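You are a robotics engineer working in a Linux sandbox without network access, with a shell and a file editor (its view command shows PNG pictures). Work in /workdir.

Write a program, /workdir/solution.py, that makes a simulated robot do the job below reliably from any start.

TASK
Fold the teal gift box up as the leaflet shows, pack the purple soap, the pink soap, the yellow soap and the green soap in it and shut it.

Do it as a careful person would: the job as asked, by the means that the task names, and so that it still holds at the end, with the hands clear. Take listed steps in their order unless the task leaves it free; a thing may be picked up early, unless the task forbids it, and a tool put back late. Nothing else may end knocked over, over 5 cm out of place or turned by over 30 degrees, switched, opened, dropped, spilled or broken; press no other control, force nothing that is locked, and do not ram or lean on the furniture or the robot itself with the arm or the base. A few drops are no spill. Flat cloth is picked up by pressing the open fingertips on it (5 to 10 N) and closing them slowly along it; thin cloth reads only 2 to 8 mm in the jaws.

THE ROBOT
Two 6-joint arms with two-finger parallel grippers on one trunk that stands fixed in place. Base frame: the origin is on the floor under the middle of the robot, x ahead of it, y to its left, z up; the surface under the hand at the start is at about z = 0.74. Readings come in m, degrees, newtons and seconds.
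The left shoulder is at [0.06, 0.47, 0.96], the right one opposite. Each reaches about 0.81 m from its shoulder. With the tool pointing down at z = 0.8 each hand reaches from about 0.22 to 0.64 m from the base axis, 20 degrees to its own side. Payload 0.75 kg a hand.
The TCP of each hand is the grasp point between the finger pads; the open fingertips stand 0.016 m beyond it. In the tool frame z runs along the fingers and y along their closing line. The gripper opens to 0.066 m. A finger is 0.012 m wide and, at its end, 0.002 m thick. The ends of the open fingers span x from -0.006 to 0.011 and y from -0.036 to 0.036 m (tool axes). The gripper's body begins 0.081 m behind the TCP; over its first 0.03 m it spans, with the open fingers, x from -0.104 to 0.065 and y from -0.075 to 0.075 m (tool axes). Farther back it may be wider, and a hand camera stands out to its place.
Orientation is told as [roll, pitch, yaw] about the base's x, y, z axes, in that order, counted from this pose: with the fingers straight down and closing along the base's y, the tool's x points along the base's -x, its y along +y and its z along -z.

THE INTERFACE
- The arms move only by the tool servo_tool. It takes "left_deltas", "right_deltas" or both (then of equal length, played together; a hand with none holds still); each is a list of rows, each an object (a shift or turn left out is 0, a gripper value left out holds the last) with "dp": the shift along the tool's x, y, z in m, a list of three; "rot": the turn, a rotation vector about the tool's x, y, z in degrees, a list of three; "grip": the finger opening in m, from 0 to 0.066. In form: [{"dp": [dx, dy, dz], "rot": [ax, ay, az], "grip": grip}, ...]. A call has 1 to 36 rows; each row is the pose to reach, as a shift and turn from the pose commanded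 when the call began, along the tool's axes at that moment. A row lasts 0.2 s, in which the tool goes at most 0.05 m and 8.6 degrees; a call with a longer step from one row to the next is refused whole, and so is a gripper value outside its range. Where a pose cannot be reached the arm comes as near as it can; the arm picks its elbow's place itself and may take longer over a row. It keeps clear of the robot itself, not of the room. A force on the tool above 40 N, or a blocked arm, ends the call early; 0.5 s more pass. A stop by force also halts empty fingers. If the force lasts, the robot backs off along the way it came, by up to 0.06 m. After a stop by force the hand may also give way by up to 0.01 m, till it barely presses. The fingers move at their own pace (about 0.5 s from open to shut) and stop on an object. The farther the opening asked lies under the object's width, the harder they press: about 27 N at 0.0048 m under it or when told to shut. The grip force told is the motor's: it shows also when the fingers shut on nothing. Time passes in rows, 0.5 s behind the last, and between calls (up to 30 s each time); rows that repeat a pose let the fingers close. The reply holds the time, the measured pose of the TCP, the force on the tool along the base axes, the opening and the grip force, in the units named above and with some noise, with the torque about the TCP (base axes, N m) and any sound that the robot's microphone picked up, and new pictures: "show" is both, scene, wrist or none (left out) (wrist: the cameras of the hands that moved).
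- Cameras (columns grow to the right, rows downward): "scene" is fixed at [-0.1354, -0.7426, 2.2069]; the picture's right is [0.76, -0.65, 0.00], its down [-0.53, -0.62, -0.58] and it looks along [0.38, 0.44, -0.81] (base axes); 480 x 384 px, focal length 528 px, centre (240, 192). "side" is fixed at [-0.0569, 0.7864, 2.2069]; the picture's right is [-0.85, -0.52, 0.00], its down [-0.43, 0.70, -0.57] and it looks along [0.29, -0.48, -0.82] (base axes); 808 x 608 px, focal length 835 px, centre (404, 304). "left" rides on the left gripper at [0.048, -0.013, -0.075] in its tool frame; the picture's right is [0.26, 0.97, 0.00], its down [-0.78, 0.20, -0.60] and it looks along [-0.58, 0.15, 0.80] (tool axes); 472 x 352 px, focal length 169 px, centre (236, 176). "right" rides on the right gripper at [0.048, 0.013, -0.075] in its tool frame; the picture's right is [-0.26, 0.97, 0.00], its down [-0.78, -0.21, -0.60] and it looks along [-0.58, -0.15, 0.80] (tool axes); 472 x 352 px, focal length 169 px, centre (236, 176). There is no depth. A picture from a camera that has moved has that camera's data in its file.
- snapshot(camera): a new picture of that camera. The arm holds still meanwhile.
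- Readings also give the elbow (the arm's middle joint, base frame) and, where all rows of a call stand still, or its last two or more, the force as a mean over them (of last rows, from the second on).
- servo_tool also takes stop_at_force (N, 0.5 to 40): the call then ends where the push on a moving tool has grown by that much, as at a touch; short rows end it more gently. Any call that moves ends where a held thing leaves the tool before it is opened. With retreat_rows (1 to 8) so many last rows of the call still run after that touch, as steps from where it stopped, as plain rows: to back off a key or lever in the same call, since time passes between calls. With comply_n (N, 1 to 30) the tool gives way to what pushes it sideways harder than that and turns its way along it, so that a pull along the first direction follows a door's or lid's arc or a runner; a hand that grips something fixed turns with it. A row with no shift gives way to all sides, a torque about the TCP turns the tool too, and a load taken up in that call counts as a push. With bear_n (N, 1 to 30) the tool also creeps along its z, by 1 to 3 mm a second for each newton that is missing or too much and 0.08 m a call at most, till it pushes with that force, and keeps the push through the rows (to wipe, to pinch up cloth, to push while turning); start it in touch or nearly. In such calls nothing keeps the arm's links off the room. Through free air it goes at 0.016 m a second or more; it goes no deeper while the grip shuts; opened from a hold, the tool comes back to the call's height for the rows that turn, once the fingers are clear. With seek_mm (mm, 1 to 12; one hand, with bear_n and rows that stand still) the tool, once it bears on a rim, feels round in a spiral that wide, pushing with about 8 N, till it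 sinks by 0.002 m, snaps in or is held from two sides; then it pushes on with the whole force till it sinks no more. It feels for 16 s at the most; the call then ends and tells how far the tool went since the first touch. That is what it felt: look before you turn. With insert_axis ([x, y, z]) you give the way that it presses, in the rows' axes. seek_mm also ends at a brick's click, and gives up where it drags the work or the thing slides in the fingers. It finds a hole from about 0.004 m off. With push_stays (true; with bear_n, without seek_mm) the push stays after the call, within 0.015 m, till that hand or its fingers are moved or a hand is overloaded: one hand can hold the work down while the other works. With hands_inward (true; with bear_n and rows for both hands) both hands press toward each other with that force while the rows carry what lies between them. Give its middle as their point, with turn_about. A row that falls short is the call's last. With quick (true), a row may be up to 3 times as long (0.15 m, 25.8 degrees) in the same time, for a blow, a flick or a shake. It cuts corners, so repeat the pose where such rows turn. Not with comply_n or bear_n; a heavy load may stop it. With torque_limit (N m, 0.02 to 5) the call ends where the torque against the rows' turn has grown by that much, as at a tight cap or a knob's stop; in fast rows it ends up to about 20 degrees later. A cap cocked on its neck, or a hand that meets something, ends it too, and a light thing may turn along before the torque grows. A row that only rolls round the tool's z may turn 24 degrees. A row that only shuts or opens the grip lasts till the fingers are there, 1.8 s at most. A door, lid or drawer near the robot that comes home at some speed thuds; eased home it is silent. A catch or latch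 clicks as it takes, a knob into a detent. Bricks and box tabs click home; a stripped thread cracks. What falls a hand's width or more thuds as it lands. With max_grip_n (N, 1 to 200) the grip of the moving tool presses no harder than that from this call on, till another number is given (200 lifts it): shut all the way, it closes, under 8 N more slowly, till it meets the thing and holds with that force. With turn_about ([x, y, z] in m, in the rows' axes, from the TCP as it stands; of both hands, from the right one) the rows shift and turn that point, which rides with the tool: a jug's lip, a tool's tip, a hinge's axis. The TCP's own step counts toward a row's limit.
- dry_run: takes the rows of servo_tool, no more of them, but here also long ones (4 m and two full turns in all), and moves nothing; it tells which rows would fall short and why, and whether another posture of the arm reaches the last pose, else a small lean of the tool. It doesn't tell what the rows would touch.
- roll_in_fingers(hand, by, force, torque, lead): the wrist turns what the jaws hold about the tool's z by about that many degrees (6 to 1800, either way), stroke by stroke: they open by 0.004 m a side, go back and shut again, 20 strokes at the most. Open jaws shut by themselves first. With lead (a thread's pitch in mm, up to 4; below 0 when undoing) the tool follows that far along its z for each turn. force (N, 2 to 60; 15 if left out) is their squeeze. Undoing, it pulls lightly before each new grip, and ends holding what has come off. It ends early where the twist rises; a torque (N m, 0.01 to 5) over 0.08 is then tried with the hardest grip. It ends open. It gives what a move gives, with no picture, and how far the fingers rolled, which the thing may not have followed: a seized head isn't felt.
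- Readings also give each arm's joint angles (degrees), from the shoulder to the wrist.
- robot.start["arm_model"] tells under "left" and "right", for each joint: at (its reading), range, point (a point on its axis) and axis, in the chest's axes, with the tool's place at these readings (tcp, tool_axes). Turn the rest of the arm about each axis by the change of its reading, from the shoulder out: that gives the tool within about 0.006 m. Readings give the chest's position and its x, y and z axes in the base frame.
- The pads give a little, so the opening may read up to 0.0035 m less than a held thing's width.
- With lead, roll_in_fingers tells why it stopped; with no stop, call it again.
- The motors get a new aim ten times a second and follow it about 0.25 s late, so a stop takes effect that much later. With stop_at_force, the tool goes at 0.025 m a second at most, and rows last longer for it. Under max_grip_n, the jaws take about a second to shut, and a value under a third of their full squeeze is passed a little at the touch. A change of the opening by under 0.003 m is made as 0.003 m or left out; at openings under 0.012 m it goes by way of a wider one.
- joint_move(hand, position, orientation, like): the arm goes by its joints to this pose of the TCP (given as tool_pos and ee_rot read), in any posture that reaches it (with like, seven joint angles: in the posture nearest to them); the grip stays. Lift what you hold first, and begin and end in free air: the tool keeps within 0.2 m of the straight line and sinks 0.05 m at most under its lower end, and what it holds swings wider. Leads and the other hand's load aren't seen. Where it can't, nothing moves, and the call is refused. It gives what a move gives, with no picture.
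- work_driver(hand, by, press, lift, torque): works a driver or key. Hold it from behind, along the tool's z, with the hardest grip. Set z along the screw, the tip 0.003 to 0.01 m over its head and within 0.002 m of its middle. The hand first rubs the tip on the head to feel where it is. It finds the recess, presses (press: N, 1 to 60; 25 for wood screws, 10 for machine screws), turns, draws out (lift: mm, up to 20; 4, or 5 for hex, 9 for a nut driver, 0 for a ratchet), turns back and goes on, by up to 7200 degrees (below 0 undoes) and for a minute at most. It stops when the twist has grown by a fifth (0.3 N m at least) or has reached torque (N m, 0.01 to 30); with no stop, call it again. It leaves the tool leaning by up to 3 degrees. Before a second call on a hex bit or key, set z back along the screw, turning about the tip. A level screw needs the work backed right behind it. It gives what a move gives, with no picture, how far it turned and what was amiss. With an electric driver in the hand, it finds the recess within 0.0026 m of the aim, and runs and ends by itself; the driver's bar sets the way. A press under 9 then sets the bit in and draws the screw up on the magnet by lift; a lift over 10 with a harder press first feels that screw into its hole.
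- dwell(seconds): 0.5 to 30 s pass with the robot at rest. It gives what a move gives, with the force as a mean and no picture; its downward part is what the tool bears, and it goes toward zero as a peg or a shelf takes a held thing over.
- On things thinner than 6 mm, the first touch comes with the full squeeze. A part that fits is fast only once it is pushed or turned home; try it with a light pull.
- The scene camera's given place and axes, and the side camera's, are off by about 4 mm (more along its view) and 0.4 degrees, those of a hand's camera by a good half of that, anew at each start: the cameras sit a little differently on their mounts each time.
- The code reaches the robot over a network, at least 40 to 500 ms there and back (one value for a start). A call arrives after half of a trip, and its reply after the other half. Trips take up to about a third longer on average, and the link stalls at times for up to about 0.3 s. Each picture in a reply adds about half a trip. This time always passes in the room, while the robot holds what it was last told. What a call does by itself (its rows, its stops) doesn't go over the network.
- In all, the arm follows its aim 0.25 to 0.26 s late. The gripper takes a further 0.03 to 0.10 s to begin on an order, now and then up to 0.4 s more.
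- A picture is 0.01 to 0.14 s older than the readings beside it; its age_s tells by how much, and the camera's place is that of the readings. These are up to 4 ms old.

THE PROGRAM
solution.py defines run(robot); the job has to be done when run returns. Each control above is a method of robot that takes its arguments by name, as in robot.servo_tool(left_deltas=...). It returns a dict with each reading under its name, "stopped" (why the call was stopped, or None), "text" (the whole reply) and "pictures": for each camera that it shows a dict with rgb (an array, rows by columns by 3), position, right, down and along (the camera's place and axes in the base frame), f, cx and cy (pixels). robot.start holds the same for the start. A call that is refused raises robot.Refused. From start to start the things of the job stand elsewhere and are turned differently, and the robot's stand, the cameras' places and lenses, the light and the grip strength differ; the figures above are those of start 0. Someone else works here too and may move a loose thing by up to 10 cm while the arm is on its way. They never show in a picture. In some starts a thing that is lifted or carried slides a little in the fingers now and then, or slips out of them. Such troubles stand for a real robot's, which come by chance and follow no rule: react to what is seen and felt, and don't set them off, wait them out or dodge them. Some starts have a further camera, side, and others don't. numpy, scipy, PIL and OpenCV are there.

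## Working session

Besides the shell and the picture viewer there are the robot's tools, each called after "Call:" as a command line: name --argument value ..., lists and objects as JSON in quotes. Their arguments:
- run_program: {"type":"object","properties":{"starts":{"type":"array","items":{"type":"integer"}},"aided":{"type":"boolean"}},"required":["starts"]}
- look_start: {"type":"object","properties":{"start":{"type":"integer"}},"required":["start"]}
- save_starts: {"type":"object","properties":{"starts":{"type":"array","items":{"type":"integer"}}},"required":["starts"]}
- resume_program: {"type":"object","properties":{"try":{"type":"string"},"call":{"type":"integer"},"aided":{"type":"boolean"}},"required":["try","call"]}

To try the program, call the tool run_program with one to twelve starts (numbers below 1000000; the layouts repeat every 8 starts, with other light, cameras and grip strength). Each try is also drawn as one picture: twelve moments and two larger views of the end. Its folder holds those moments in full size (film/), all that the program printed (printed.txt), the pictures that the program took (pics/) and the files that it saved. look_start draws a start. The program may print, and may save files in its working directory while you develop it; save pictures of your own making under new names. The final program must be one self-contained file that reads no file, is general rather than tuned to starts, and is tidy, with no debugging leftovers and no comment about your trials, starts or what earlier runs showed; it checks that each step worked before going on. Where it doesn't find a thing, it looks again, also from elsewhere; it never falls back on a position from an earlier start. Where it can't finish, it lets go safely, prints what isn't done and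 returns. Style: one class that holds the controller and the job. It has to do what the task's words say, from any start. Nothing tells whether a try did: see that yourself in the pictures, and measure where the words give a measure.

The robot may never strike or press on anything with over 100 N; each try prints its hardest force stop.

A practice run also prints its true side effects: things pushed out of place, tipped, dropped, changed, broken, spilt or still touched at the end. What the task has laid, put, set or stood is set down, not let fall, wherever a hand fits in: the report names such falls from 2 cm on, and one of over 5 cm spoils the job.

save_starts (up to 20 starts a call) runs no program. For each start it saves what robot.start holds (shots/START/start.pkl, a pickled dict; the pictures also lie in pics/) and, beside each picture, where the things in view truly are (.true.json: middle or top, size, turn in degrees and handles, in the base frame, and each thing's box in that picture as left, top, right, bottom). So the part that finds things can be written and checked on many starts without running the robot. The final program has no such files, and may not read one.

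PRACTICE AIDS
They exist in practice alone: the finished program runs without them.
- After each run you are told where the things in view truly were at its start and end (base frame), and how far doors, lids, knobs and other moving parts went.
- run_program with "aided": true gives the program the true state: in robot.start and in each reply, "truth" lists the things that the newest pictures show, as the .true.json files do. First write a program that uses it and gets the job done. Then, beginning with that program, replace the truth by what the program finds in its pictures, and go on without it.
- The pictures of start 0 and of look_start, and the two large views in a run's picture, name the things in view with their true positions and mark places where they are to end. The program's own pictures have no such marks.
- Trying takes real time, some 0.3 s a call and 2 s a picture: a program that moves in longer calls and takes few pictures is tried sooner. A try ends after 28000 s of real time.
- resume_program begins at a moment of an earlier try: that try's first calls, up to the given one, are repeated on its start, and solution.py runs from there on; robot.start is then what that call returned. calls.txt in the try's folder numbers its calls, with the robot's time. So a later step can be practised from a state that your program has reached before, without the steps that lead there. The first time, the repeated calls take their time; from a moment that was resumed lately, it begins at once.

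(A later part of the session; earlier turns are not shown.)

```bash
cd /workdir && cat dev/p2_cal.py
```

```text
    # ---- cameras ----

    @staticmethod
    def nominal_mount(hand):
        sign = SIGN[hand]
        return (np.array([0.0474, -sign * 0.0127, -0.0746]),
                np.array([[sign * 0.2565, 0.9665, 0.0], [-0.7755, sign * 0.2058, -0.5968],
                          [-0.5768, sign * 0.1531, 0.8024]]))

    def shot(self, camera, reply=None):
        """A picture with what is needed to place its camera."""
        picture = (reply or self.call("snapshot", camera=camera))["pictures"][camera]
        shot = {"camera": camera, "rgb": picture["rgb"], "f": picture["f"],
                "centre": np.array([picture["cx"], picture["cy"]], float),
                "position": np.array(picture["position"]),
                "axes": np.array([picture["right"], picture["down"], picture["along"]])}
        if camera in HANDS:
            shot["joints"] = self.read_joints(camera)
            shot["width"] = self.reading[camera + "_gripper_width"]
        return shot

    def tool_view(self, shot, mount):
        position, axes = self.nominal_mount(shot["camera"])
        return dict(shot, position=position + mount[:3] / 1000, axes=axes @ from_vector(np.radians(mount[3:])).T)

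    def view(self, shot, offset=None, error=None):
        """The shot with its camera where it truly was; error is a further shift (mm) and turn (degrees)."""
        hand = shot["camera"]
        position, axes = shot["position"], shot["axes"]
        if hand in HANDS:
            local = self.tool_view(shot, self.mount[hand])
            at, tool = self.links(hand, shot["joints"] + (self.offset[hand] if offset is None else offset))[:2]
            position, axes = at + tool @ local["position"], local["axes"] @ tool.T
        if error is not None:
            position, axes = position + error[:3] / 1000, axes @ from_vector(np.radians(error[3:])).T
        return dict(shot, position=position, axes=axes)

    def calibrate_mount(self, hand, shots):
        """Find how the hand camera sits on its mount from the outline of the open fingers."""
        points, along, inside = [], [], []
        for sign in (1, -1):
            for (start, end), count in zip(FINGER_EDGES, (24, 4, 20, 6)):
                flip, jaw = np.array([1, sign, 1]), shots[0]["width"] / 2 * Y
                points += [(start + part * (end - start) + jaw) * flip for part in np.linspace(0, 1, count)]
                along += [(end - start) * flip * 0.01] * count
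                inside += [(np.array([0, 0.006, min(-0.01, start[2] - 0.005)]) + jaw) * flip] * count
        points, along, inside = np.array(points), np.array(along), np.array(inside)

        def outline(mount):
            view = self.tool_view(shots[0], mount)
            pixels = project(view, points)
            normals = (project(view, points + along) - pixels) @ [[0, 1], [-1, 0]]
            normals *= np.sign(((pixels - project(view, inside)) * normals).sum(1))[:, None]
            return pixels, normals / np.linalg.norm(normals, axis=1)[:, None]

        mount = np.zeros(6)
        for reach in (16, 10, 5, 3, 2):
            pixels, normals = outline(mount)
            offsets = np.arange(-reach - 3, reach + 3.01, 0.25)
            found = []
            for shot in shots:
                light = profiles(shot["rgb"] @ np.float32([0.3, 0.59, 0.11]), pixels, normals, offsets)
                rise = np.nan_to_num(light[:, 16:-8] - light[:, 8:-16]) * (light[:, :-24] < 90)
                height, place = peaks(rise, offsets[12:-12])
                found.append((pixels + place[:, None] * normals, height > 20))

            def residuals(trial):
                at, across = outline(trial)
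                gaps = [((target - at) * across).sum(1)[good] for target, good in found]
                return np.r_[soften(np.concatenate(gaps) / 0.5, max(reach / 3, 1)), trial / [2, 2, 2, 0.25, 0.25, 0.25]]

            mount = least_squares(residuals, mount).x
        self.mount[hand] = mount

    # ---- the flat blank ----

    @staticmethod
    def colours(rgb):
        """How teal and how much like bare wood each pixel is."""
        red, green, blue = np.moveaxis(rgb.astype(np.float32), 2, 0)
        total = red + green + blue + 30
        teal = (np.minimum(green, blue) - red - 1.5 * np.maximum(green - blue - 0.04 * total, 0)) / total
        return teal, np.minimum((red - blue) / total, (red - 70) / 300)

    @staticmethod
    def blank_distance():
        """Signed distance to the flat blank's outline on a 1 mm grid about the box frame's origin."""
        mask = cv2.morphologyEx((BLANK > 0).astype(np.uint8), cv2.MORPH_CLOSE, np.ones((5, 5), np.uint8))
        return (cv2.distanceTransform(1 - mask, cv2.DIST_L2, 5) - cv2.distanceTransform(mask, cv2.DIST_L2, 5)) / 1000

    def find_blank(self, shots):
        """The blank's rough place: where it covers the most teal and the least wood in the fixed cameras."""
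        cell, height = 0.004, self.box[2]
        grid = np.stack(np.meshgrid(np.arange(0, 0.9, cell), np.arange(-0.6, 0.6, cell), [height], indexing="ij"), -1)
        score = 0
        for shot in shots:
            teal, wood = self.colours(shot["rgb"])
            pixels = project(shot, grid[:, :, 0]).astype(np.float32) - 0.5
            vote = (teal > 0.06).astype(np.float32) - (wood > 0.08)
            score = score + cv2.remap(vote, pixels[..., 0], pixels[..., 1], cv2.INTER_LINEAR)
        distance = self.blank_distance()
        local = np.stack(np.meshgrid(*[np.arange(-75, 76) * cell] * 2, indexing="ij"), -1)
        best = (-np.inf, None)
        for yaw in range(-90, 91, 2):
            index = np.round(local @ turn(Z, yaw)[:2, :2] * 1000 + 500).astype(int)
            gap = distance[index[..., 0], index[..., 1]]
            pattern = ((gap < 0) - 1.0 * ((gap >= 0) & (gap < 0.015))).astype(np.float32)
            match = cv2.filter2D(score, -1, pattern, borderType=cv2.BORDER_CONSTANT) / (gap < 0).sum()
            if match.max() > best[0]:
                best = (match.max(), np.r_[grid[np.unravel_index(match.argmax(), match.shape)][0], yaw])
        return best[1] if best[0] > 0.35 else None

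    def rough_offsets(self, hand, shots):
        """Joint offsets that lay the border between teal and wood roughly on the blank's outline."""
        distance = self.blank_distance()
        axes, origin = self.box_frame()
        borders = []
        for shot in shots:
            teal, wood = self.colours(shot["rgb"])
            near_wood = cv2.dilate((wood > 0.08).astype(np.uint8), np.ones((5, 5), np.uint8)) > 0
            pixels = np.argwhere((teal > 0.06) & near_wood)[::8, ::-1] + 0.5
            spots = on_level(self.view(shot), pixels, origin[2] + CARD)
            borders.append(pixels[np.linalg.norm(spots - origin, axis=1) < 0.33])

        def residuals(offset, scale):
            gaps = []
            for shot, pixels in zip(shots, borders):
                local = (on_level(self.view(shot, offset), pixels, origin[2] + CARD) - origin) @ axes
                gaps.append(map_coordinates(distance, local[:, :2].T * 1000 + 500, order=1, mode="nearest"))
            return np.r_[soften(np.concatenate(gaps) / 0.01, scale), offset / [1, 1, 1, 3, 3, 3]]

        for scale in (3, 1, 0.4):
            self.offset[hand] = least_squares(residuals, self.offset[hand], args=(scale,), diff_step=None).x

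    # ---- following the box as it is folded ----

    def votes(self, shots):
        """For each shot its view, and a thinned-out set of its teal (+1) and wood (-1) pixels."""
        samples = []
        for shot in shots:
            teal, wood = self.colours(cv2.resize(shot["rgb"], None, fx=0.2, fy=0.2, interpolation=cv2.INTER_AREA))
            vote = (teal > 0.06).astype(float) - (wood > 0.08)
            samples.append((self.view(shot), np.argwhere(vote)[:, ::-1] * 5 + 2.5, vote[vote != 0]))
        return samples

    @staticmethod
    def votes_covered(samples, box, folds):
        panels = placed_panels(box, folds)
        return np.concatenate([vote[covered(view, pixels, panels)] for view, pixels, vote in samples])

    def agreement(self, samples):
        """Near 1 where the model lies on teal, less where it lies on wood."""
        votes = self.votes_covered(samples, self.box, self.folds)
        return votes.sum() / (len(votes) + 20)

    def search_box(self, samples, boxes, guesses):
        """From the best of these places and each guess at some creases, move the
        model till it covers the most teal and the least wood."""
        unsure = list(guesses[0])

        def score(values):
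            return self.votes_covered(samples, values[:4], {**self.folds, **dict(zip(unsure, values[4:]))}).sum()

        def climb(values):
            best = score(values)
            for size in (8, 4, 2, 1, 2, 1):
                moved = True
                while moved:
                    moved = False
                    for step in np.vstack([steps, -steps]) * size:
                        trial = values + step
                        value = score(trial) if np.all(trial[4:] > -5) else best
                        if value > best + 2 * size:
                            best, values, moved = value, trial, True
            return values

        steps = np.delete(np.diag([0.002, 0.002, 0, 1.0] + [3.0] * len(unsure)), 2, 0)
        starts = [max((np.r_[box, [guess[name] for name in unsure]] for box in boxes), key=score) for guess in guesses]
        ends = [climb(start) for start in starts]
        values = ends[np.argmax([score(end) - 5 * rank for rank, end in enumerate(ends)])]
        self.box = values[:4]
        self.folds.update(zip(unsure, values[4:]))

    def rim_edges(self, view, panels, reach):
        """The rim points that are seen against the table: panel, point, pixel where it is, edge normal."""
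        index, local, outward = RIMS
        rotations, shifts = panels[0][index], panels[1][index]
        above = np.einsum("ni,ni->n", rotations[..., 2], view["position"] - shifts) > CARD / 2
        local = local + CARD * above[:, None] * Z

        def seen(points):
            return project(view, np.einsum("nij,nj->ni", rotations, points) + shifts)
        pixels = seen(local)
        normals = (seen(local + np.cross(outward, Z) * 0.001) - pixels) @ [[0, 1], [-1, 0]]
        normals *= np.sign(((seen(local + outward * 0.001) - pixels) * normals).sum(1))[:, None]
        normals /= np.linalg.norm(normals, axis=1)[:, None] + 1e-12
        strip = np.maximum(((seen(local * [1, 1, 0] + CARD * ~above[:, None] * Z) - pixels) * normals).sum(1), 0)
        beyond = pixels + (strip[:, None] + 3) * normals
        free = ~covered(view, beyond, panels) & ~covered(view, beyond + reach * normals, panels)
        free &= covered(view, pixels - 2.5 * normals, panels)
        offsets = np.arange(-reach - 4, reach + 4.01, 0.5)
        teal = np.nan_to_num(profiles(self.colours(view["rgb"])[0], pixels, normals, offsets))
        red = np.nan_to_num(profiles(view["rgb"][..., 0].astype(np.float32), beyond, normals, offsets))
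        fall = (teal[:, 6:-10] - teal[:, 10:-6]) * (teal[:, 2:-14] > 0.05) * (red[:, 10:-6] > 80)
        height, place = peaks(fall, offsets[8:-8])
        good = free & (height > 0.05)
        return index[good], local[good], (pixels + place[:, None] * normals)[good], normals[good]

    def fit_box(self, shots, unsure, spread, reaches):
        """Fit the box, its creases and the arms' joint offsets to its outline in hand pictures,
        and keep the angles of the unsure creases."""
        loose = {name: 10.0 if name in unsure else 4.0 for name, angle in self.folds.items() if angle or name in unsure}
        count = 16 + len(loose)
        spread = np.r_[spread["offset"], spread["offset"], spread["box"], list(loose.values()),
                       np.tile(spread["camera"], len(shots))]
        start = np.r_[self.calibrated["left"], self.calibrated["right"], self.box,
                      [self.folds[name] for name in loose], np.zeros(6 * len(shots))]
        used = [np.r_[6 * HANDS.index(shot["camera"]) + np.arange(6), 12:count, count + 6 * number + np.arange(6)]
                for number, shot in enumerate(shots)]

        def scene(own, shot):
            folds = {**self.folds, **dict(zip(loose, own[10:]))}
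            return self.view(shot, own[:6], own[-6:]), placed_panels(own[6:10], folds)

        def gaps(own, shot, edges):
            (view, (rotations, shifts)), (index, local, pixels, normals) = scene(own, shot), edges
            points = np.einsum("nij,nj->ni", rotations[index], local) + shifts[index]
            return ((project(view, points) - pixels) * normals).sum(1)

        values = np.r_[self.offset["left"], self.offset["right"], start[12:]]
        for reach in reaches:
            found = [self.rim_edges(*scene(values[part], shot), reach) for part, shot in zip(used, shots)]
            for _ in range(3):
                normal, slope, support = np.diag(spread ** -2.0), (values - start) / spread ** 2, 0
                for part, shot, edges in zip(used, shots, found):
                    gap = gaps(values[part], shot, edges)
                    jacobian = np.stack([(gaps(values[part] + nudge, shot, edges) - gap) / nudge.max()
                                         for nudge in np.diag(spread[part]) * 1e-3], 1)
                    weight = 1 / (1 + (gap / (reach / 4)) ** 2)
                    normal[np.ix_(part, part)] += jacobian.T @ (jacobian * weight[:, None])
                    slope[part] += jacobian.T @ (gap * weight)
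                    support += (np.abs(gap) < 1.5).sum()
                values = values - np.linalg.solve(normal, slope)
        for shot, part in zip(shots, used):
            self.offset[shot["camera"]] = values[part[:6]]
        self.box = values[12:16]
        self.folds.update((name, angle) for name, angle in zip(loose, values[16:]) if name in unsure)
        sd = np.sqrt(np.diag(np.linalg.inv(normal)))[12:count]
        return support, np.r_[sd[:4], [sd[4 + list(loose).index(name)] for name in unsure]], dict(zip(loose, values[16:]))

    def look(self, *guesses, helpers=()):
        """Find the box from where the hands are. Each guess holds angles that the same few creases may have."""
        guesses = guesses or ({},)
        shots = [self.shot(hand) for hand in HANDS]
        samples, last = self.votes(shots + [self.shot(camera) for camera in helpers]), self.box
        self.search_box(samples, [last], guesses)
        if self.agreement(samples) < 0.8:
            shifts = np.arange(-0.12, 0.121, 0.03)
            self.search_box(samples, [last + [x, y, 0, yaw] for x in shifts for y in shifts for yaw in (-40, -20, 0, 20, 40)], guesses)
        if self.agreement(samples) < 0.6:
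            self.box = last
            raise Trouble("the box is not seen")
        self.report_fit = self.agreement(samples), self.fit_box(shots, list(guesses[0]), LOOK_SPREAD, (8, 4, 2))
        for hand in HANDS:
            self.rebase(hand)
        return shots

    def inspect(self, *guesses):
        """Find the box from above; failing that, from the sides and with the help of the fixed cameras."""
        for pose, helpers in ((self.over_box, ()), (self.over_side, self.fixed_cameras()), (self.over_box, self.fixed_cameras())):
            if self.attempt(self.rise_to, pose):
                with suppress(Trouble):
                    return self.look(*guesses, helpers=helpers)
        raise Trouble("the box is not seen")

    def approach(self, goals, height=None):
        """Hover over the goals that a function gives, find the box from there, and go down to them."""
        for _ in range(3):
            self.travel({hand: self.raised(goal, height) for hand, goal in goals().items()}, height, hold=2)
            last = self.box
            self.look()
            if np.all(np.abs(self.box - last) < [0.02, 0.02, 1, 8]):
                self.travel(goals(), height)
                return
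            self.rise_to(self.over_box)
        raise Trouble("the box does not stay where it is")

    # ---- the table and the soaps ----

    def find_edge(self, shots):
        """The x at which the wood begins, beside the box."""
        xs, found = np.arange(0.19, 0.32, 0.001), []
        for shot in shots:
            ys = SIGN[shot["camera"]] * np.arange(0.2, 0.36, 0.005)
            pixels = project(self.view(shot), np.stack(np.meshgrid(xs, ys, self.box[2]), -1)[:, :, 0]).astype(np.float32) - 0.5
            wood = cv2.remap(self.colours(shot["rgb"])[1], pixels[..., 0], pixels[..., 1], cv2.INTER_LINEAR)
            height, place = peaks(np.median(wood[:, 6:] - wood[:, :-6], 0)[None], xs[3:-3])
            found += list(place[height > 0.03])
        if not found:
            raise Trouble("the table's edge is not seen")
        return np.mean(found)

    def soap_votes(self, rgb, name):
        """+1 where a picture has that soap's colour, -1 where it has another; the wood sets the white balance."""
        wood = rgb[self.colours(rgb)[1] > 0.08]
        gain = [1.0, 0.835, 0.62] / np.median(wood, 0) * np.median(wood[:, 0]) if len(wood) > 500 else 1.0
        hue, saturation, value = np.moveaxis(cv2.cvtColor((rgb * gain / 255).astype(np.float32), cv2.COLOR_RGB2HSV), 2, 0)
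        low, high = SOAP_HUES[name]
        coloured = (saturation > 0.2) & (value > 0.2)
        own = coloured & ((hue - low) % 360 < high - low) & ((saturation > 0.45) | (name != "yellow"))
        return 2.0 * own - coloured

    def fit_soap(self, view, name, level):
        """The place at which a soap's outline covers most of its colour, and the share of it that does."""
        vote = self.soap_votes(view["rgb"], name)
        spots = on_level(view, np.argwhere(vote > 0)[:, ::-1] + 0.5, level + 0.014)[:, :2]
        counts, xs, ys = np.histogram2d(*spots.T, [np.arange(0.2, 0.8, 0.01), np.arange(-0.6, 0.6, 0.01)])
        counts = cv2.GaussianBlur(counts, (0, 0), 2.5)
        row, column = np.unravel_index(counts.argmax(), counts.shape)
        corners = SOAP * [[x, y, z] for x in (-0.5, 0.5) for y in (-0.5, 0.5) for z in (0, 1)]

        def inside(place):
            mask = np.zeros(vote.shape, np.uint8)
            outline = project(view, corners @ turn(Z, place[3]).T + place[:3]) - 0.5
            cv2.fillConvexPoly(mask, cv2.convexHull(np.round(np.clip(outline, -2000, 2000) * 16).astype(np.int32)), 1, shift=4)
            return vote[mask > 0]

        def score(place):
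            return inside(place).sum()

        place = max((np.array([xs[row] + 0.005, ys[column] + 0.005, level, yaw]) for yaw in range(-90, 90, 15)), key=score)
        steps = np.diag([0.001, 0.001, 0, 1.5])[[0, 1, 3]]
        for size in (8, 4, 4, 2, 2, 1, 1, 0.5):
            for step in steps * size:
                trials = place + np.arange(-2, 3)[:, None] * step
                scores = np.array([score(trial) for trial in trials])
                place = trials[scores == scores.max()].mean(0)
        place[3] = (place[3] + 90) % 180 - 90
        return place, (inside(place) > 0).sum() / (len(inside(place)) + 30)

    def find_soap(self, name, shots, lift=0.0):
        """Note where the soap is seen in these shots, that high over the table; tells whether it is seen at all."""
        fits = [self.fit_soap(self.view(shot), name, self.box[2] + lift) for shot in shots]
        best, share = max(fits, key=lambda fit: fit[1])
        self.report_soap = share
        if share > 0.25:
            alike = [place[:2] for place, share in fits if lift and share > 0.2 and np.linalg.norm((place - best)[:2]) < 0.035]
            self.soaps[name] = np.r_[np.mean(alike or [best[:2]], 0), self.box[2], best[3]]
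        return share > 0.25

    def find_soaps(self, names):
        """Look for these soaps over both sides of the table, then over the box, then with the fixed cameras."""
        for pose, cameras in ((self.over_side, HANDS), (self.over_box, HANDS), (self.over_box, self.fixed_cameras()),
                              (self.over_side, self.fixed_cameras())):
            self.rise_to(pose)
            shots = [self.shot(camera) for camera in cameras]
            names = [name for name in names if not self.find_soap(name, shots)]
            if not names:
                return
        raise Trouble("the %s soap is not seen" % names[0])

    def fixed_cameras(self):
        return [camera for camera in self.robot.start["pictures"] if camera not in HANDS]

    def survey(self):
        """Find the flat blank and the table's edge, and calibrate arms and hand cameras on the blank."""
        for pose, cameras in ((self.over_side, self.fixed_cameras()), (self.over_box, self.fixed_cameras() + list(HANDS))):
            self.both(lambda hand: [pose(hand)], hold=2, free=True)
            box = self.find_blank([self.view(self.shot(camera)) for camera in cameras])
            if box is not None:
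                break
        else:
            raise Trouble("the flat box is not seen")
        self.box, beside, shots = box, [self.shot(hand) for hand in HANDS], []
        self.report("rough", self.box)
        frame = np.array([max(box[0], 0.39), 0.5 * box[1], box[2], 0])
        poses = [partial(self.pose, tip=tip, yaw=yaw, lean=lean, toward=toward, frame=frame) for tip, yaw, lean, toward in (
            ((0, 0.15, 0.11), -90, 0, 90), ((-0.1, 0.13, 0.07), -45, 0, 90), ((0.07, 0.15, 0.07), -135, 15, 135),
            ((-0.08, 0.12, 0.07), 0, 30, 90), ((0, 0.16, 0.06), -90, 35, 90))]
        for pose in poses + [self.over_box]:
            reply = self.both(lambda hand: [pose(hand)], hold=2, show="wrist", free=True)
            shots += [self.shot(hand, reply) for hand in HANDS]
        for hand in HANDS:
            own = [shot for shot in shots if shot["camera"] == hand]
            self.calibrate_mount(hand, own)
            self.rough_offsets(hand, own)
        self.report("fit", self.fit_box(shots, (), SURVEY_SPREAD, (10, 6, 3, 2))[0], self.box)
        for hand in HANDS:
            self.rebase(hand)
        self.report("agree", min(self.agreement([sample]) for sample in self.votes(shots)))
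        if min(self.agreement([sample]) for sample in self.votes(shots)) < 0.8:
            raise Trouble("the pictures of the flat box do not agree")
        self.calibrated = dict(self.offset)
        self.edge = self.find_edge(beside)
        self.report("edge", self.edge)

    def report(self, *items):
        pass
```

```bash
cd /workdir && cat dev/p4_fold.py
```

```text
    # ---- folding the tray ----

    def hold_down(self, hand, spot, force=10.0, yaw=-90, lean=25, height=None, frame=None):
        """Pin the card to the table with the fingertips."""
        def at(z, push=0):
            return self.pose(hand, (*spot, z), yaw, lean, grip=0.05, push=(0, 0, -push), frame=frame)
        self.travel({hand: at(0.02)}, height)
        self.follow({hand: [at(0.004), at(0.004, force)]})

    def shift_box(self, x, short=0.006, over=0.006):
        """Take the box between the outer fingers of both hands and slide it, square to the robot,
        to that distance from the table's edge, unless it is there within these margins."""
        def at(hand, z, push=(0, 0, 0), touch=True, frame=None):
            side = np.radians(self.folds[hand + " side"])
            y = 0.1129 + (max(0.04 * np.cos(side) - 0.012 * np.sin(side), 0) if touch else 0.04 * np.cos(side) + 0.011)
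            return self.pose(hand, (along, y, z), 0, 10, 90, 0.05, 1, push, frame)
        along = 0.03 if self.folds["left side"] < 45 else 0.0
        target = np.array([self.edge + x, 0, self.box[2], 0])
        aim = target.copy()
        for attempt in range(5):
            error = self.box - target
            if -short < error[0] < over and abs(error[1]) < 0.025 and abs(error[3]) < 3:
                return
            aim -= np.clip(error, -0.008, 0.008) * [attempt > 0, 0, 0, 0]
            self.approach(lambda: {hand: at(hand, 0.02, touch=False) for hand in HANDS})
            self.both(lambda hand: [at(hand, 0.001, touch=False), at(hand, 0, (0, 0, -1.5), False), at(hand, 0, (0, 0, -1.5)),
                                    at(hand, 0, (0, -3, -1))], step=0.008)
            self.both(lambda hand: [at(hand, 0, (0, -3, -1), frame=frame) for frame in np.linspace(self.box, aim, 4)],
                      step=0.015, hold=2)
            self.box = aim.copy()
            self.both(lambda hand: [at(hand, 0), at(hand, 0.005, touch=False), at(hand, 0.05, touch=False)])
            self.inspect()
        raise Trouble("the box does not slide to its place")

    def scoop(self, hand, x, y, z, toward=90, push=(0, 0, 0), frame=None):
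        """The goal that puts the lower finger of the open, leaning hand there, pad up."""
        return self.pose(hand, (x, y, z), toward - 90, 45, toward, OPEN, 1, push, frame)

    def flap_arc(self, hand, x, crease, radius, angles, force=0.0, frame=None):
        """Goals that lead the lower fingertip round a crease along x, behind the flap."""
        goals = []
        for angle in angles:
            sin, cos = np.sin(np.radians(angle)), np.cos(np.radians(angle))
            push = force * np.array([0, -sin, cos])
            goals.append(self.scoop(hand, x, crease + radius * cos + 0.003 * sin,
                                    max(0.002, CARD / 2 + radius * sin - 0.003 * cos), 90, push, frame))
        return goals

    def start_side(self, hand):
        """Bend a side up a little by its front ear, which hangs over the table's edge."""
        def at(y, z):
            return self.scoop(hand, x, y, z, 55)
        self.shift_box(0.045, 0.005, 0.007)
        x = self.edge - 0.034 - self.box[0]
        missing = max(self.room_missing(hand, at(y, -0.009)) for y in (0.165, 0.139))
        x, low = x + missing, np.interp(missing, [0.005, 0.015], [-0.009, -0.005])
        self.report("finger at", x, missing)
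        self.approach(lambda: {hand: at(0.167, 0.01)})
        self.hold_down(OTHER[hand], (-0.005, 0.0))
        self.follow({hand: [at(0.165, low), at(0.141, low), at(0.137, 0.008), at(0.131, 0.022)]}, step=0.005)
        self.wait(2)
        self.report("side started")
        self.follow({hand: [at(0.14, 0.004), at(0.17, 0.002)]}, step=0.01)

    def fold_side(self, hand):
        """Get under a started side and bend it far over, from where it springs back nearly upright."""
        def arc(angles, force=0.0):
            return self.flap_arc(hand, 0, 0.1114, 0.03, angles, force)
        self.shift_box(0.05, 0.012, 0.1)
        self.approach(lambda: {hand: self.scoop(hand, 0, 0.167, 0.015)})
        self.hold_down(OTHER[hand], (0, 0))
        self.follow({hand: [self.scoop(hand, 0, 0.163, 0.002)] + arc(range(0, 101, 10), 2.5)}, step=0.01)
        self.steer({hand: arc((112, 122, 128, 130), 2.5)}, 2, step=0.01)
        self.wait(10)
        self.report("side over")
        self.follow({hand: arc(range(120, 49, -10)) + [self.scoop(hand, 0, 0.155, 0.03)]}, step=0.01)

    def fold_ears(self, ears):
        """Take one hand's front ear and the other's back ear by their faces and swing them in."""
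        def at(hand, angle, side=85, grip=None):
            end = -1 if "front" in ears[hand] else 1
            name = ears[hand].replace(hand, "left")
            rotation, shift = panel_poses({"left side": side, name: angle})[name]
            tip = rotation @ [end * 0.0937, 0.1284, CARD / 2] + shift
            lean = np.interp(angle, [50, 90, 130, 145], [0, 18, 18, 12])
            return self.pose(hand, tip, (end - 1) * 90 - end * angle, lean, 90 + end * (90 - angle), grip)
        self.shift_box(0.086, 0.012, 0.03)
        start = {hand: max(self.folds[ears[hand]], 0) for hand in HANDS}
        self.approach(lambda: {hand: at(hand, start[hand], 72, 0.042) for hand in HANDS})
        self.both(lambda hand: [at(hand, start[hand], 80, 0.02)])
        self.grasp(HANDS, 200, 0.0008, 0.005)
        self.both(lambda hand: [at(hand, angle) for angle in np.linspace(start[hand] + 10, 145, 14)], step=0.01)
        self.wait(8)
        self.report("ear over")
        self.check_grip(HANDS, 0.0008, 0.005)
        self.both(lambda hand: [at(hand, angle, 80) for angle in range(135, 84, -10)], step=0.01)
        self.release(HANDS, 0.016)

    def raise_front(self, hand):
        """Lift the front wall, which hangs over the table's edge, from its side."""
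        def at(angle, y):
            sin, cos = np.sin(np.radians(angle)), np.cos(np.radians(angle))
            return self.scoop(hand, -0.0592 - radius * cos - 0.009 * sin, y, 0.058 * sin + low * cos, 55 + 0.35 * angle)
        self.shift_box(0.086)
        radius, low = self.box[0] - 0.0592 - (self.edge - 0.034), -0.01
        missing = max(self.room_missing(hand, at(0, y)) for y in (0.128, 0.094))
        radius, low = radius - missing, np.interp(missing, [0.003, 0.015], [-0.01, -0.005])
        self.report("radius", radius, missing)
        self.approach(lambda: {hand: self.scoop(hand, -0.0592 - radius, 0.13, 0.01, 55)})
        self.hold_down(OTHER[hand], (0.025, 0.0), 15, yaw=90, lean=30)
        self.follow({hand: [at(0, 0.128), at(0, 0.1), at(10, 0.094)]}, step=0.005, hold=0)
        self.follow({hand: [at(angle, 0.094) for angle in range(20, 91, 10)]}, step=0.01)
        self.wait(5)
        self.report("front up")
        self.follow({hand: [at(angle, 0.094) for angle in range(80, 29, -10)]
                     + [at(30, 0.135), self.scoop(hand, -0.09, 0.16, 0.03, 55)]}, step=0.01)

    def roll_front(self, hand):
        """Roll the inner wall over with the far finger while the other hand stands its side upright."""
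        def side(y, z, lean, toward, grip, push=0):
            return self.pose(other, (0.025, y, z), 0, lean, toward, grip, push=(0, 0, -push))

        def at(x, z, grip, back, ahead=0.0, down=0.0):
            return self.pose(hand, (x, 0.045, z), -90, np.hypot(back, 18), np.degrees(np.arctan2(18, -back)), grip, 1,
                             (ahead, 0, -down))
        other = OTHER[hand]
        self.shift_box(0.143, 0.015, 0.02)
        self.approach(lambda: {other: side(0.116, 0.008, 9, 0, 0.042)}, 0.08)
        self.follow({other: [side(0.112, 0.007, 10, 8, 0.012)]})
        self.grasp([other], 200, 0.0008, 0.005)
        self.follow({other: [side(0.112, 0.004, 10, 8, 0, 15)]})
        self.folds[other + " side"] = 88
        self.travel({hand: at(-0.145, 0.045, 0, 0)}, 0.09)
        self.follow({hand: [at(*goal) for goal in (
            (-0.11, 0.055, 0, 8, 0.5), (-0.064, 0.074, 0.03, 12, 0.8), (-0.044, 0.072, 0.06, 15, 1.8, 0.5),
            (-0.031, 0.062, 0.06, 22, 1.2, 1.5), (-0.024, 0.052, 0.042, 28, 1.5, 3))]}, step=0.004, swing=3)
        for goal in ((-0.021, 0.043, 0.043, 22, 2, 5), (-0.023, 0.031, 0.038, 12, 1.5, 7), (-0.031, 0.02, 0.029, 6, 1, 9),
                     (-0.04, 0.014, 0.02, 2, 1, 9), (-0.047, 0.012, 0.013, 0, 1, 8)):
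            self.follow({hand: [at(*goal)]}, step=0.003, swing=3)
            self.report("roll")
        self.folds.update(front=90, top=58, inner=121)
        self.grasp([hand], 200, 0.006, 0.012)
        self.report("squeezed")

    def press_top(self, hand):
        """Bear on the ridge of the rolled wall with the shut fingers, a little under the arm's force limit."""
        def at(z, down=0.0):
            return self.pose(hand, (-0.0515, 0.07, z), 0, 27, 48, 0, push=(0, 0, -down))
        self.approach(lambda: {hand: at(0.058)}, 0.06)
        down = 10.0
        for _ in range(4):
            self.follow({hand: [at(0.042, down)]}, step=0.003, hold=3)
            self.report("press", down, self.reading[hand + "_contact_force"], self.tip(hand))
            missing = 33 - np.linalg.norm(self.reading[hand + "_contact_force"])
            if missing < 3:
                break
            down += min(0.7 * missing, 8)
        self.wait(8)
        self.report("pressed")

    def lock_front(self, hand):
        """Roll the front wall over the ears and press its tabs home."""
        other = OTHER[hand]
        self.roll_front(hand)
        self.follow({other: [self.raised(self.goal[other], -1)]})
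        self.release([other], 0.03)
        self.grasp([hand], 10, 0.006, 0.012)
        self.press_top(other)
        self.release([hand], 0.02)
        self.report("released")
        self.folds.update(top=85, inner=95)
        self.press_top(hand)

    # ---- folding the lid ----

    def pinch(self, hand, grip=None, frame=None):
        """The goal that has the front wall between the fingers."""
        return self.pose(hand, (-0.056, 0.045, 0.014), -90, 18, grip=grip, frame=frame)

    def take_tray(self, hand, x, y, yaw):
        """Grip the front wall and slide the box to that place."""
        self.approach(lambda: {hand: self.pinch(hand, 0.04)})
        self.grasp([hand], 200, 0.006, 0.014)
        start, self.box = self.box, np.array([x, y, self.box[2], yaw])
        self.follow({hand: [self.pinch(hand, frame=frame) for frame in np.linspace(start, self.box, 7)]}, step=0.012)
        self.check_grip([hand], 0.006, 0.014)

    def move_tray(self, x, y, yaw):
        """Slide the tray to that place, unless it stands there."""
        for _ in range(4):
            if np.all(np.abs(self.box - [x, y, 0, yaw]) < [0.02, 0.02, 1, 6]):
                return
            self.take_tray("left", x, y, yaw)
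            self.release(["left"], 0.035)
            self.inspect()
        raise Trouble("the box does not slide to its place")

    def get_under(self, hand, outside, inside):
        """Tip the tray with the other hand, which holds it, and slide a finger under the lid.
        Two functions give the finger's goals."""
        other = OTHER[hand]
        self.approach(lambda: {hand: outside()}, 0.07)
        axes, origin = self.box_frame()
        position, rotation = self.goal[other][:2]
        pivot, tip = origin - 0.0607 * axes[:, 0], turn(axes[:, 1], -10)
        self.follow({other: [(pivot + tip @ (position - pivot), tip @ rotation, None, np.zeros(3))]}, swing=3)
        self.report("tipped")
        self.follow({hand: [inside()]}, step=0.012)
        self.follow({other: [(position, rotation, None, -3 * Z)]}, swing=3)
        self.release([other], 0.035)

    def sideways(self):
        """The frame, square to the robot, of the box that stands with its lid to the right."""
        return self.box + [0, 0, 0, 90]

    def fold_flap(self, hand, name, angle):
        """Bend a flap of the lid over to that angle, from which it springs back."""
        def frame():
            return self.sideways() if name == "tuck" else self.box

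        def arc(angles, force=0.0):
            return self.flap_arc(hand, along, crease, 0.024, angles, force, frame())
        other = OTHER[hand]
        if name == "tuck":
            self.take_tray(other, self.edge + 0.135, 0.085, -90)
            along, crease, spot = -0.04, 0.2087, (0.04, -0.145)
        else:
            self.take_tray(other, self.edge + 0.1, SIGN[other] * 0.05, 0)
            along, crease, spot = 0.162, 0.107, (0.14, 0.0)
        self.get_under(hand, lambda: self.scoop(hand, along, crease + 0.05, 0.003, frame=frame()), lambda: arc([1])[0])
        self.hold_down(other, spot, 15, height=0.09, frame=frame())
        self.report("held")
        self.follow({hand: arc(np.linspace(10, angle - 30, 10), 2.5)}, step=0.01)
        self.steer({hand: arc(angle - np.array([25, 12, 4, 0]), 2.5)}, 3, step=0.01)
        self.wait(10)
        self.report("flap over")
        self.follow({hand: arc(angle * np.linspace(1, 0.5, 7)) + [self.scoop(hand, along, crease + 0.025, 0.05, frame=frame())]},
                    step=0.01)

    def raise_back(self):
        """Lift the lid by its end till the back wall stands against the ears."""
        def at(y, z):
            return self.scoop("right", -0.035, y, z, frame=self.sideways())

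        def arc(angles):
            return self.flap_arc("right", -0.035, 0.0592, 0.128, angles, 0.8, self.sideways())
        self.take_tray("left", self.edge + 0.135, 0.085, -90)
        self.get_under("right", lambda: at(0.242, 0.006), lambda: at(0.187, 0.006))
        self.hold_down("left", (0.04, 0.012), 12, yaw=90, frame=self.sideways())
        self.follow({"right": arc(range(10, 101, 10))}, step=0.012)
        self.wait(10)
        self.report("back up")
        self.folds["back"] = 45
        self.follow({"right": arc(range(90, 39, -10)) + [at(0.21, 0.1)]}, step=0.012)

    def shut_lid(self):
        """The right hand brings the lid down; the left one bends the tuck in and, from the front wall, guides it."""
        def on_lid(back, lid, reach, lean, away=0.0):
            rotation, shift = panel_poses({"back": back, "lid": max(lid, rest["lid"])})["lid"]
            x, _, z = rotation @ [0.1003 + reach, 0, -0.003] + shift
            force = rotation[:, 2] * 0.1 / reach * (away == 0)
            return self.pose("right", (0, x + away, z), 0, lean, 90, OPEN, -1, (0, force[0], force[2]), self.sideways())

        def on_back(lean, ahead, down):
            return self.pose("right", (0, 0.0625, 0.03), 0, lean, 90, OPEN, 1, (0, -ahead, -down), self.sideways())

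        def on_front(y, z, lean=25, grip=0.036, ahead=0.0):
            return self.pose("left", (0, y, z), 0, lean, 90, grip, 0, (0, -ahead, 0), self.sideways())
        self.move_tray(self.edge + 0.115, 0.03, -90)
        rest = dict(self.folds)
        self.approach(lambda: {"left": on_front(0.074, 0.02, 35, 0), "right": on_lid(rest["back"] - 5, 0, 0.095, 50, 0.04)})
        self.follow({"left": [on_front(0.064, 0.02, 35, 0)]})
        self.follow({"right": [on_lid(rest["back"], 0, 0.095, 50), on_lid(65, 8, 0.095, 50), on_lid(88, 10, 0.09, 50)]}, step=0.008)
        goals = [on_lid(90, 25, 0.075, 48), on_lid(90, 40, 0.062, 45), on_lid(90, 53, 0.056, 42)]
        self.steer({"right": goals, "left": [on_front(0.064, 0.02, 35, 0)] * len(goals)}, 3, step=0.008)
        self.follow({"left": [on_front(0.085, 0.025, 35, 0), on_front(0.096, 0.058)], "right": [on_back(40, 0, 2)]}, step=0.01)
        self.report("ready")
        self.look({"back": 90, "lid": 55})
        self.steer({"left": [on_front(0.076, 0.055), on_front(0.065, 0.048, ahead=1.2), on_front(0.058, 0.043, ahead=1.2),
                             on_front(0.057, 0.033, ahead=1)],
                    "right": [on_back(40, ahead, 2) for ahead in (0, 1, 1.5, 1.5)]}, 2, step=0.008)
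        self.grasp(["left"], 10, 0.007, 0.022)
        self.report("guide", self.width("left"), self.tip("left", -1))
        self.steer({"left": [on_front(0.056, 0.033, lean, 0, 1) for lean in (27, 33, 38, 38)],
                    "right": [on_back(lean, 1.5, down) for lean, down in ((33, 3), (27, 3.5), (22, 4), (20, 5))]}, 2, step=0.008)
        self.release(["left"], self.width("left") + 0.005)
        self.follow({"left": [on_front(0.066, 0.055, 38, None), on_front(0.12, 0.07, 38, None)], "right": [on_back(20, 0, 5)]},
                    step=0.008)
        self.report("left out")
        self.follow({"right": [on_back(16, 0, 5), on_back(12, 0, 7)]}, step=0.008)
        self.wait(3)
        self.report("pressed")

    # ---- the soaps ----

    def take_soap(self, name):
        """Look at a soap from close by and grip it. Gives the hand, and a function that
        makes its goal with the soap that high over some frame."""
        def at(frame, height, grip=None):
            return self.pose(hand, (0, 0, 0.007 + height), 0, lean, 180, grip, frame=frame)
        hand = "left" if self.soaps[name][1] > 0 else "right"
        for _ in range(3):
            soap = self.soaps[name]
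            for lean in (15, 25, 35):
                if all(self.reaches(hand, at(soap + [0.01, 0, 0, 0], height)) for height in (0, 0.07)):
                    break
            self.travel({hand: at(soap, 0.06, OPEN)}, 0.07, hold=2)
            if not self.find_soap(name, [self.shot(hand)]):
                raise Trouble("the %s soap is not where it was" % name)
            if np.linalg.norm((self.soaps[name] - soap)[:2]) < 0.025:
                break
        soap = self.soaps[name]
        in_box = np.all(np.abs(self.in_box_frame(soap)) < [0.06, 0.11])
        self.follow({hand: [at(soap, 0.03, 0.048 if in_box else 0.06), at(soap, CARD * in_box)]}, step=0.01, hold=2)
        self.grasp([hand], 15, 0.012, 0.045)
        self.carrier = hand
        return hand, at

    def in_box_frame(self, place):
        axes, origin = self.box_frame()
        return (axes.T @ (place[:3] - origin))[:2]

    def set_down(self, hand, goal):
        self.check_grip([hand], 0.012, 0.045)
        self.follow({hand: [goal]}, step=0.006, hold=2)
        self.carrier = None
        self.release([hand], self.width(hand) + 0.007)
        self.let_go(hand, 0.07)

    def in_the_way(self, name):
        x, y, _, yaw = self.soaps[name]
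        return abs(y) - np.abs(turn(Z, yaw)[1]) @ SOAP / 2 < CLEAR

    def park_soap(self, name):
        """Set a soap down at the nearest free place beside the room that the folding needs."""
        hand, at = self.take_soap(name)
        soap, others = self.soaps[name], [place for other, place in self.soaps.items() if other != name]
        places = [np.array([x, SIGN[hand] * y, soap[2], 0]) for x in self.edge + np.arange(0.07, 0.33, 0.02)
                  for y in CLEAR + np.arange(0.04, 0.2, 0.02)]
        free = [place for place in places if all(np.linalg.norm((place - other)[:2]) > 0.085 for other in others)]
        place = min(free, key=lambda place: np.linalg.norm((place - soap)[:2]))
        self.follow({hand: [at(soap, 0.025), at(place, 0.025)]}, step=0.015)
        self.set_down(hand, at(place, -0.001))

    def clear_table(self):
        """Find the soaps and move those that lie in the way."""
        for _ in range(8):
            self.find_soaps(list(SOAP_HUES))
            names = [name for name in SOAP_HUES if self.in_the_way(name)]
            if not names:
                return
            self.attempt(self.park_soap, names[0])
        raise Trouble("the soaps cannot be moved out of the way")

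    def pack_soap(self, name, slot):
        """Carry a soap low to the tray's side, lift it over the wall and lay it in its slot."""
        def by_box(y):
            axes, origin = self.box_frame()
            return np.r_[origin + axes @ [0.004, y, CARD], self.box[3]]
        hand, at = self.take_soap(name)
        soap = self.soaps[name]
        if abs(self.in_box_frame(soap)[1]) < 0.11:
            self.follow({hand: [at(soap, 0.051)]}, step=0.015)
        else:
            self.follow({hand: [at(soap, 0.025), at(by_box(SIGN[hand] * 0.21), 0.023)]}, step=0.015, hold=2)
            self.check_grip([hand], 0.012, 0.045)
            self.look()
            self.follow({hand: [at(by_box(SIGN[hand] * 0.16), height) for height in (0.023, 0.048)]}, step=0.015)
        self.follow({hand: [at(by_box(slot), 0.048)]}, step=0.015)
        self.set_down(hand, at(by_box(slot), -0.001))
        self.report("packed")

    def pack(self):
        """Lay the soaps in a row, from the tray's sides inward."""
        self.move_tray(self.edge + 0.105, 0, 0)
        self.find_soaps(list(SOAP_HUES))
        self.rise_to(self.over_box)
        for name in sorted(SOAP_HUES, key=lambda name: self.soaps[name][0]):
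            free = [slot for slot in SLOTS if slot not in self.packed.values()]
            slot = free[0 if self.soaps[name][1] > 0 else -1]
            for _ in range(4):
                self.attempt(self.pack_soap, name, slot)
                if not self.find_soap(name, self.inspect(), CARD):
                    self.find_soaps([name])
                    self.rise_to(self.over_box)
                self.report("in box", name, self.in_box_frame(self.soaps[name]) - [0.004, slot])
                if np.all(np.abs(self.in_box_frame(self.soaps[name]) - [0.004, slot]) < [0.018, 0.013]):
                    self.packed[name] = slot
                    break
            else:
                raise Trouble("the %s soap is not in the box" % name)

    # ---- the job ----

    def attempt(self, step, *arguments):
        """Try a step, and back off if it goes wrong; tells whether it ran through."""
        try:
            step(*arguments)
            return True
        except Trouble as trouble:
            print("%s: %s" % (step.__name__.replace("_", " "), trouble))
            self.back_off()
            return False

    def fold(self, wanted, slack, step, *arguments):
        """Repeat a step till its creases are seen at the wanted angles, less the slack at most."""
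        for _ in range(4):
            before = {name: self.folds[name] for name in wanted}
            done = self.attempt(step, *arguments)
            self.inspect(*((wanted, before) if done else (before, wanted)))
            if all(self.folds[name] > angle - slack for name, angle in wanted.items()):
                return
        raise Trouble("the %s does not stay folded" % " and the ".join(wanted))

    def prepare(self):
        if not any(self.attempt(self.survey) for _ in range(3)):
            raise Trouble("the flat box is not found")
        self.clear_table()
        self.inspect()

    def fold_sides(self):
        for hand in HANDS:
            self.fold({hand + " side": 19, hand + " front ear": 9}, 10, self.start_side, hand)
        for hand in HANDS:
            self.fold({hand + " side": 76}, 12, self.fold_side, hand)

    def fold_all_ears(self):
        for ears in (("left front ear", "right back ear"), ("left back ear", "right front ear")):
            self.fold(dict.fromkeys(ears, 85), 25, self.fold_ears, dict(zip(HANDS, ears)))

    def fold_front(self):
        self.fold({"front": 43}, 15, self.raise_front, "left")

    def lock(self):
        self.fold({"front": 90, "top": 90, "inner": 90}, 20, self.lock_front, "left")
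        self.folds.update(dict.fromkeys([name for name in PANELS if "side" in name or name in ("front", "top", "inner")], 90))

    def fold_flaps(self):
        for hand in HANDS:
            self.fold({hand + " wing": 95}, 12, self.fold_flap, hand, hand + " wing", 165)
        self.fold({"tuck": 72}, 15, self.fold_flap, "right", "tuck", 130)

    def fold_back(self):
        self.fold({"back": 45}, 15, self.raise_back)

    def shut(self):
        self.fold({"back": 87, "lid": 93, "tuck": 86}, 12, self.shut_lid)

    def stages(self):
        return (("find the box and the soaps", self.prepare), ("fold the sides up", self.fold_sides),
                ("fold the ears in", self.fold_all_ears), ("fold the front wall up", self.fold_front),
                ("roll the inner wall over", self.lock), ("fold the lid's flaps", self.fold_flaps),
                ("fold the back wall up", self.fold_back), ("pack the soaps", self.pack), ("shut the lid", self.shut))

    def work(self):
        stages = self.stages()
        for number, (_, stage) in enumerate(stages):
            try:
                stage()
            except Trouble as trouble:
                print("Giving up: %s. Not done: %s." % (trouble, ", ".join(name for name, _ in stages[number:])))
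                self.back_off()
                self.attempt(self.rise_to, self.over_box)
                return
        print("The box is folded, packed and shut.")
```

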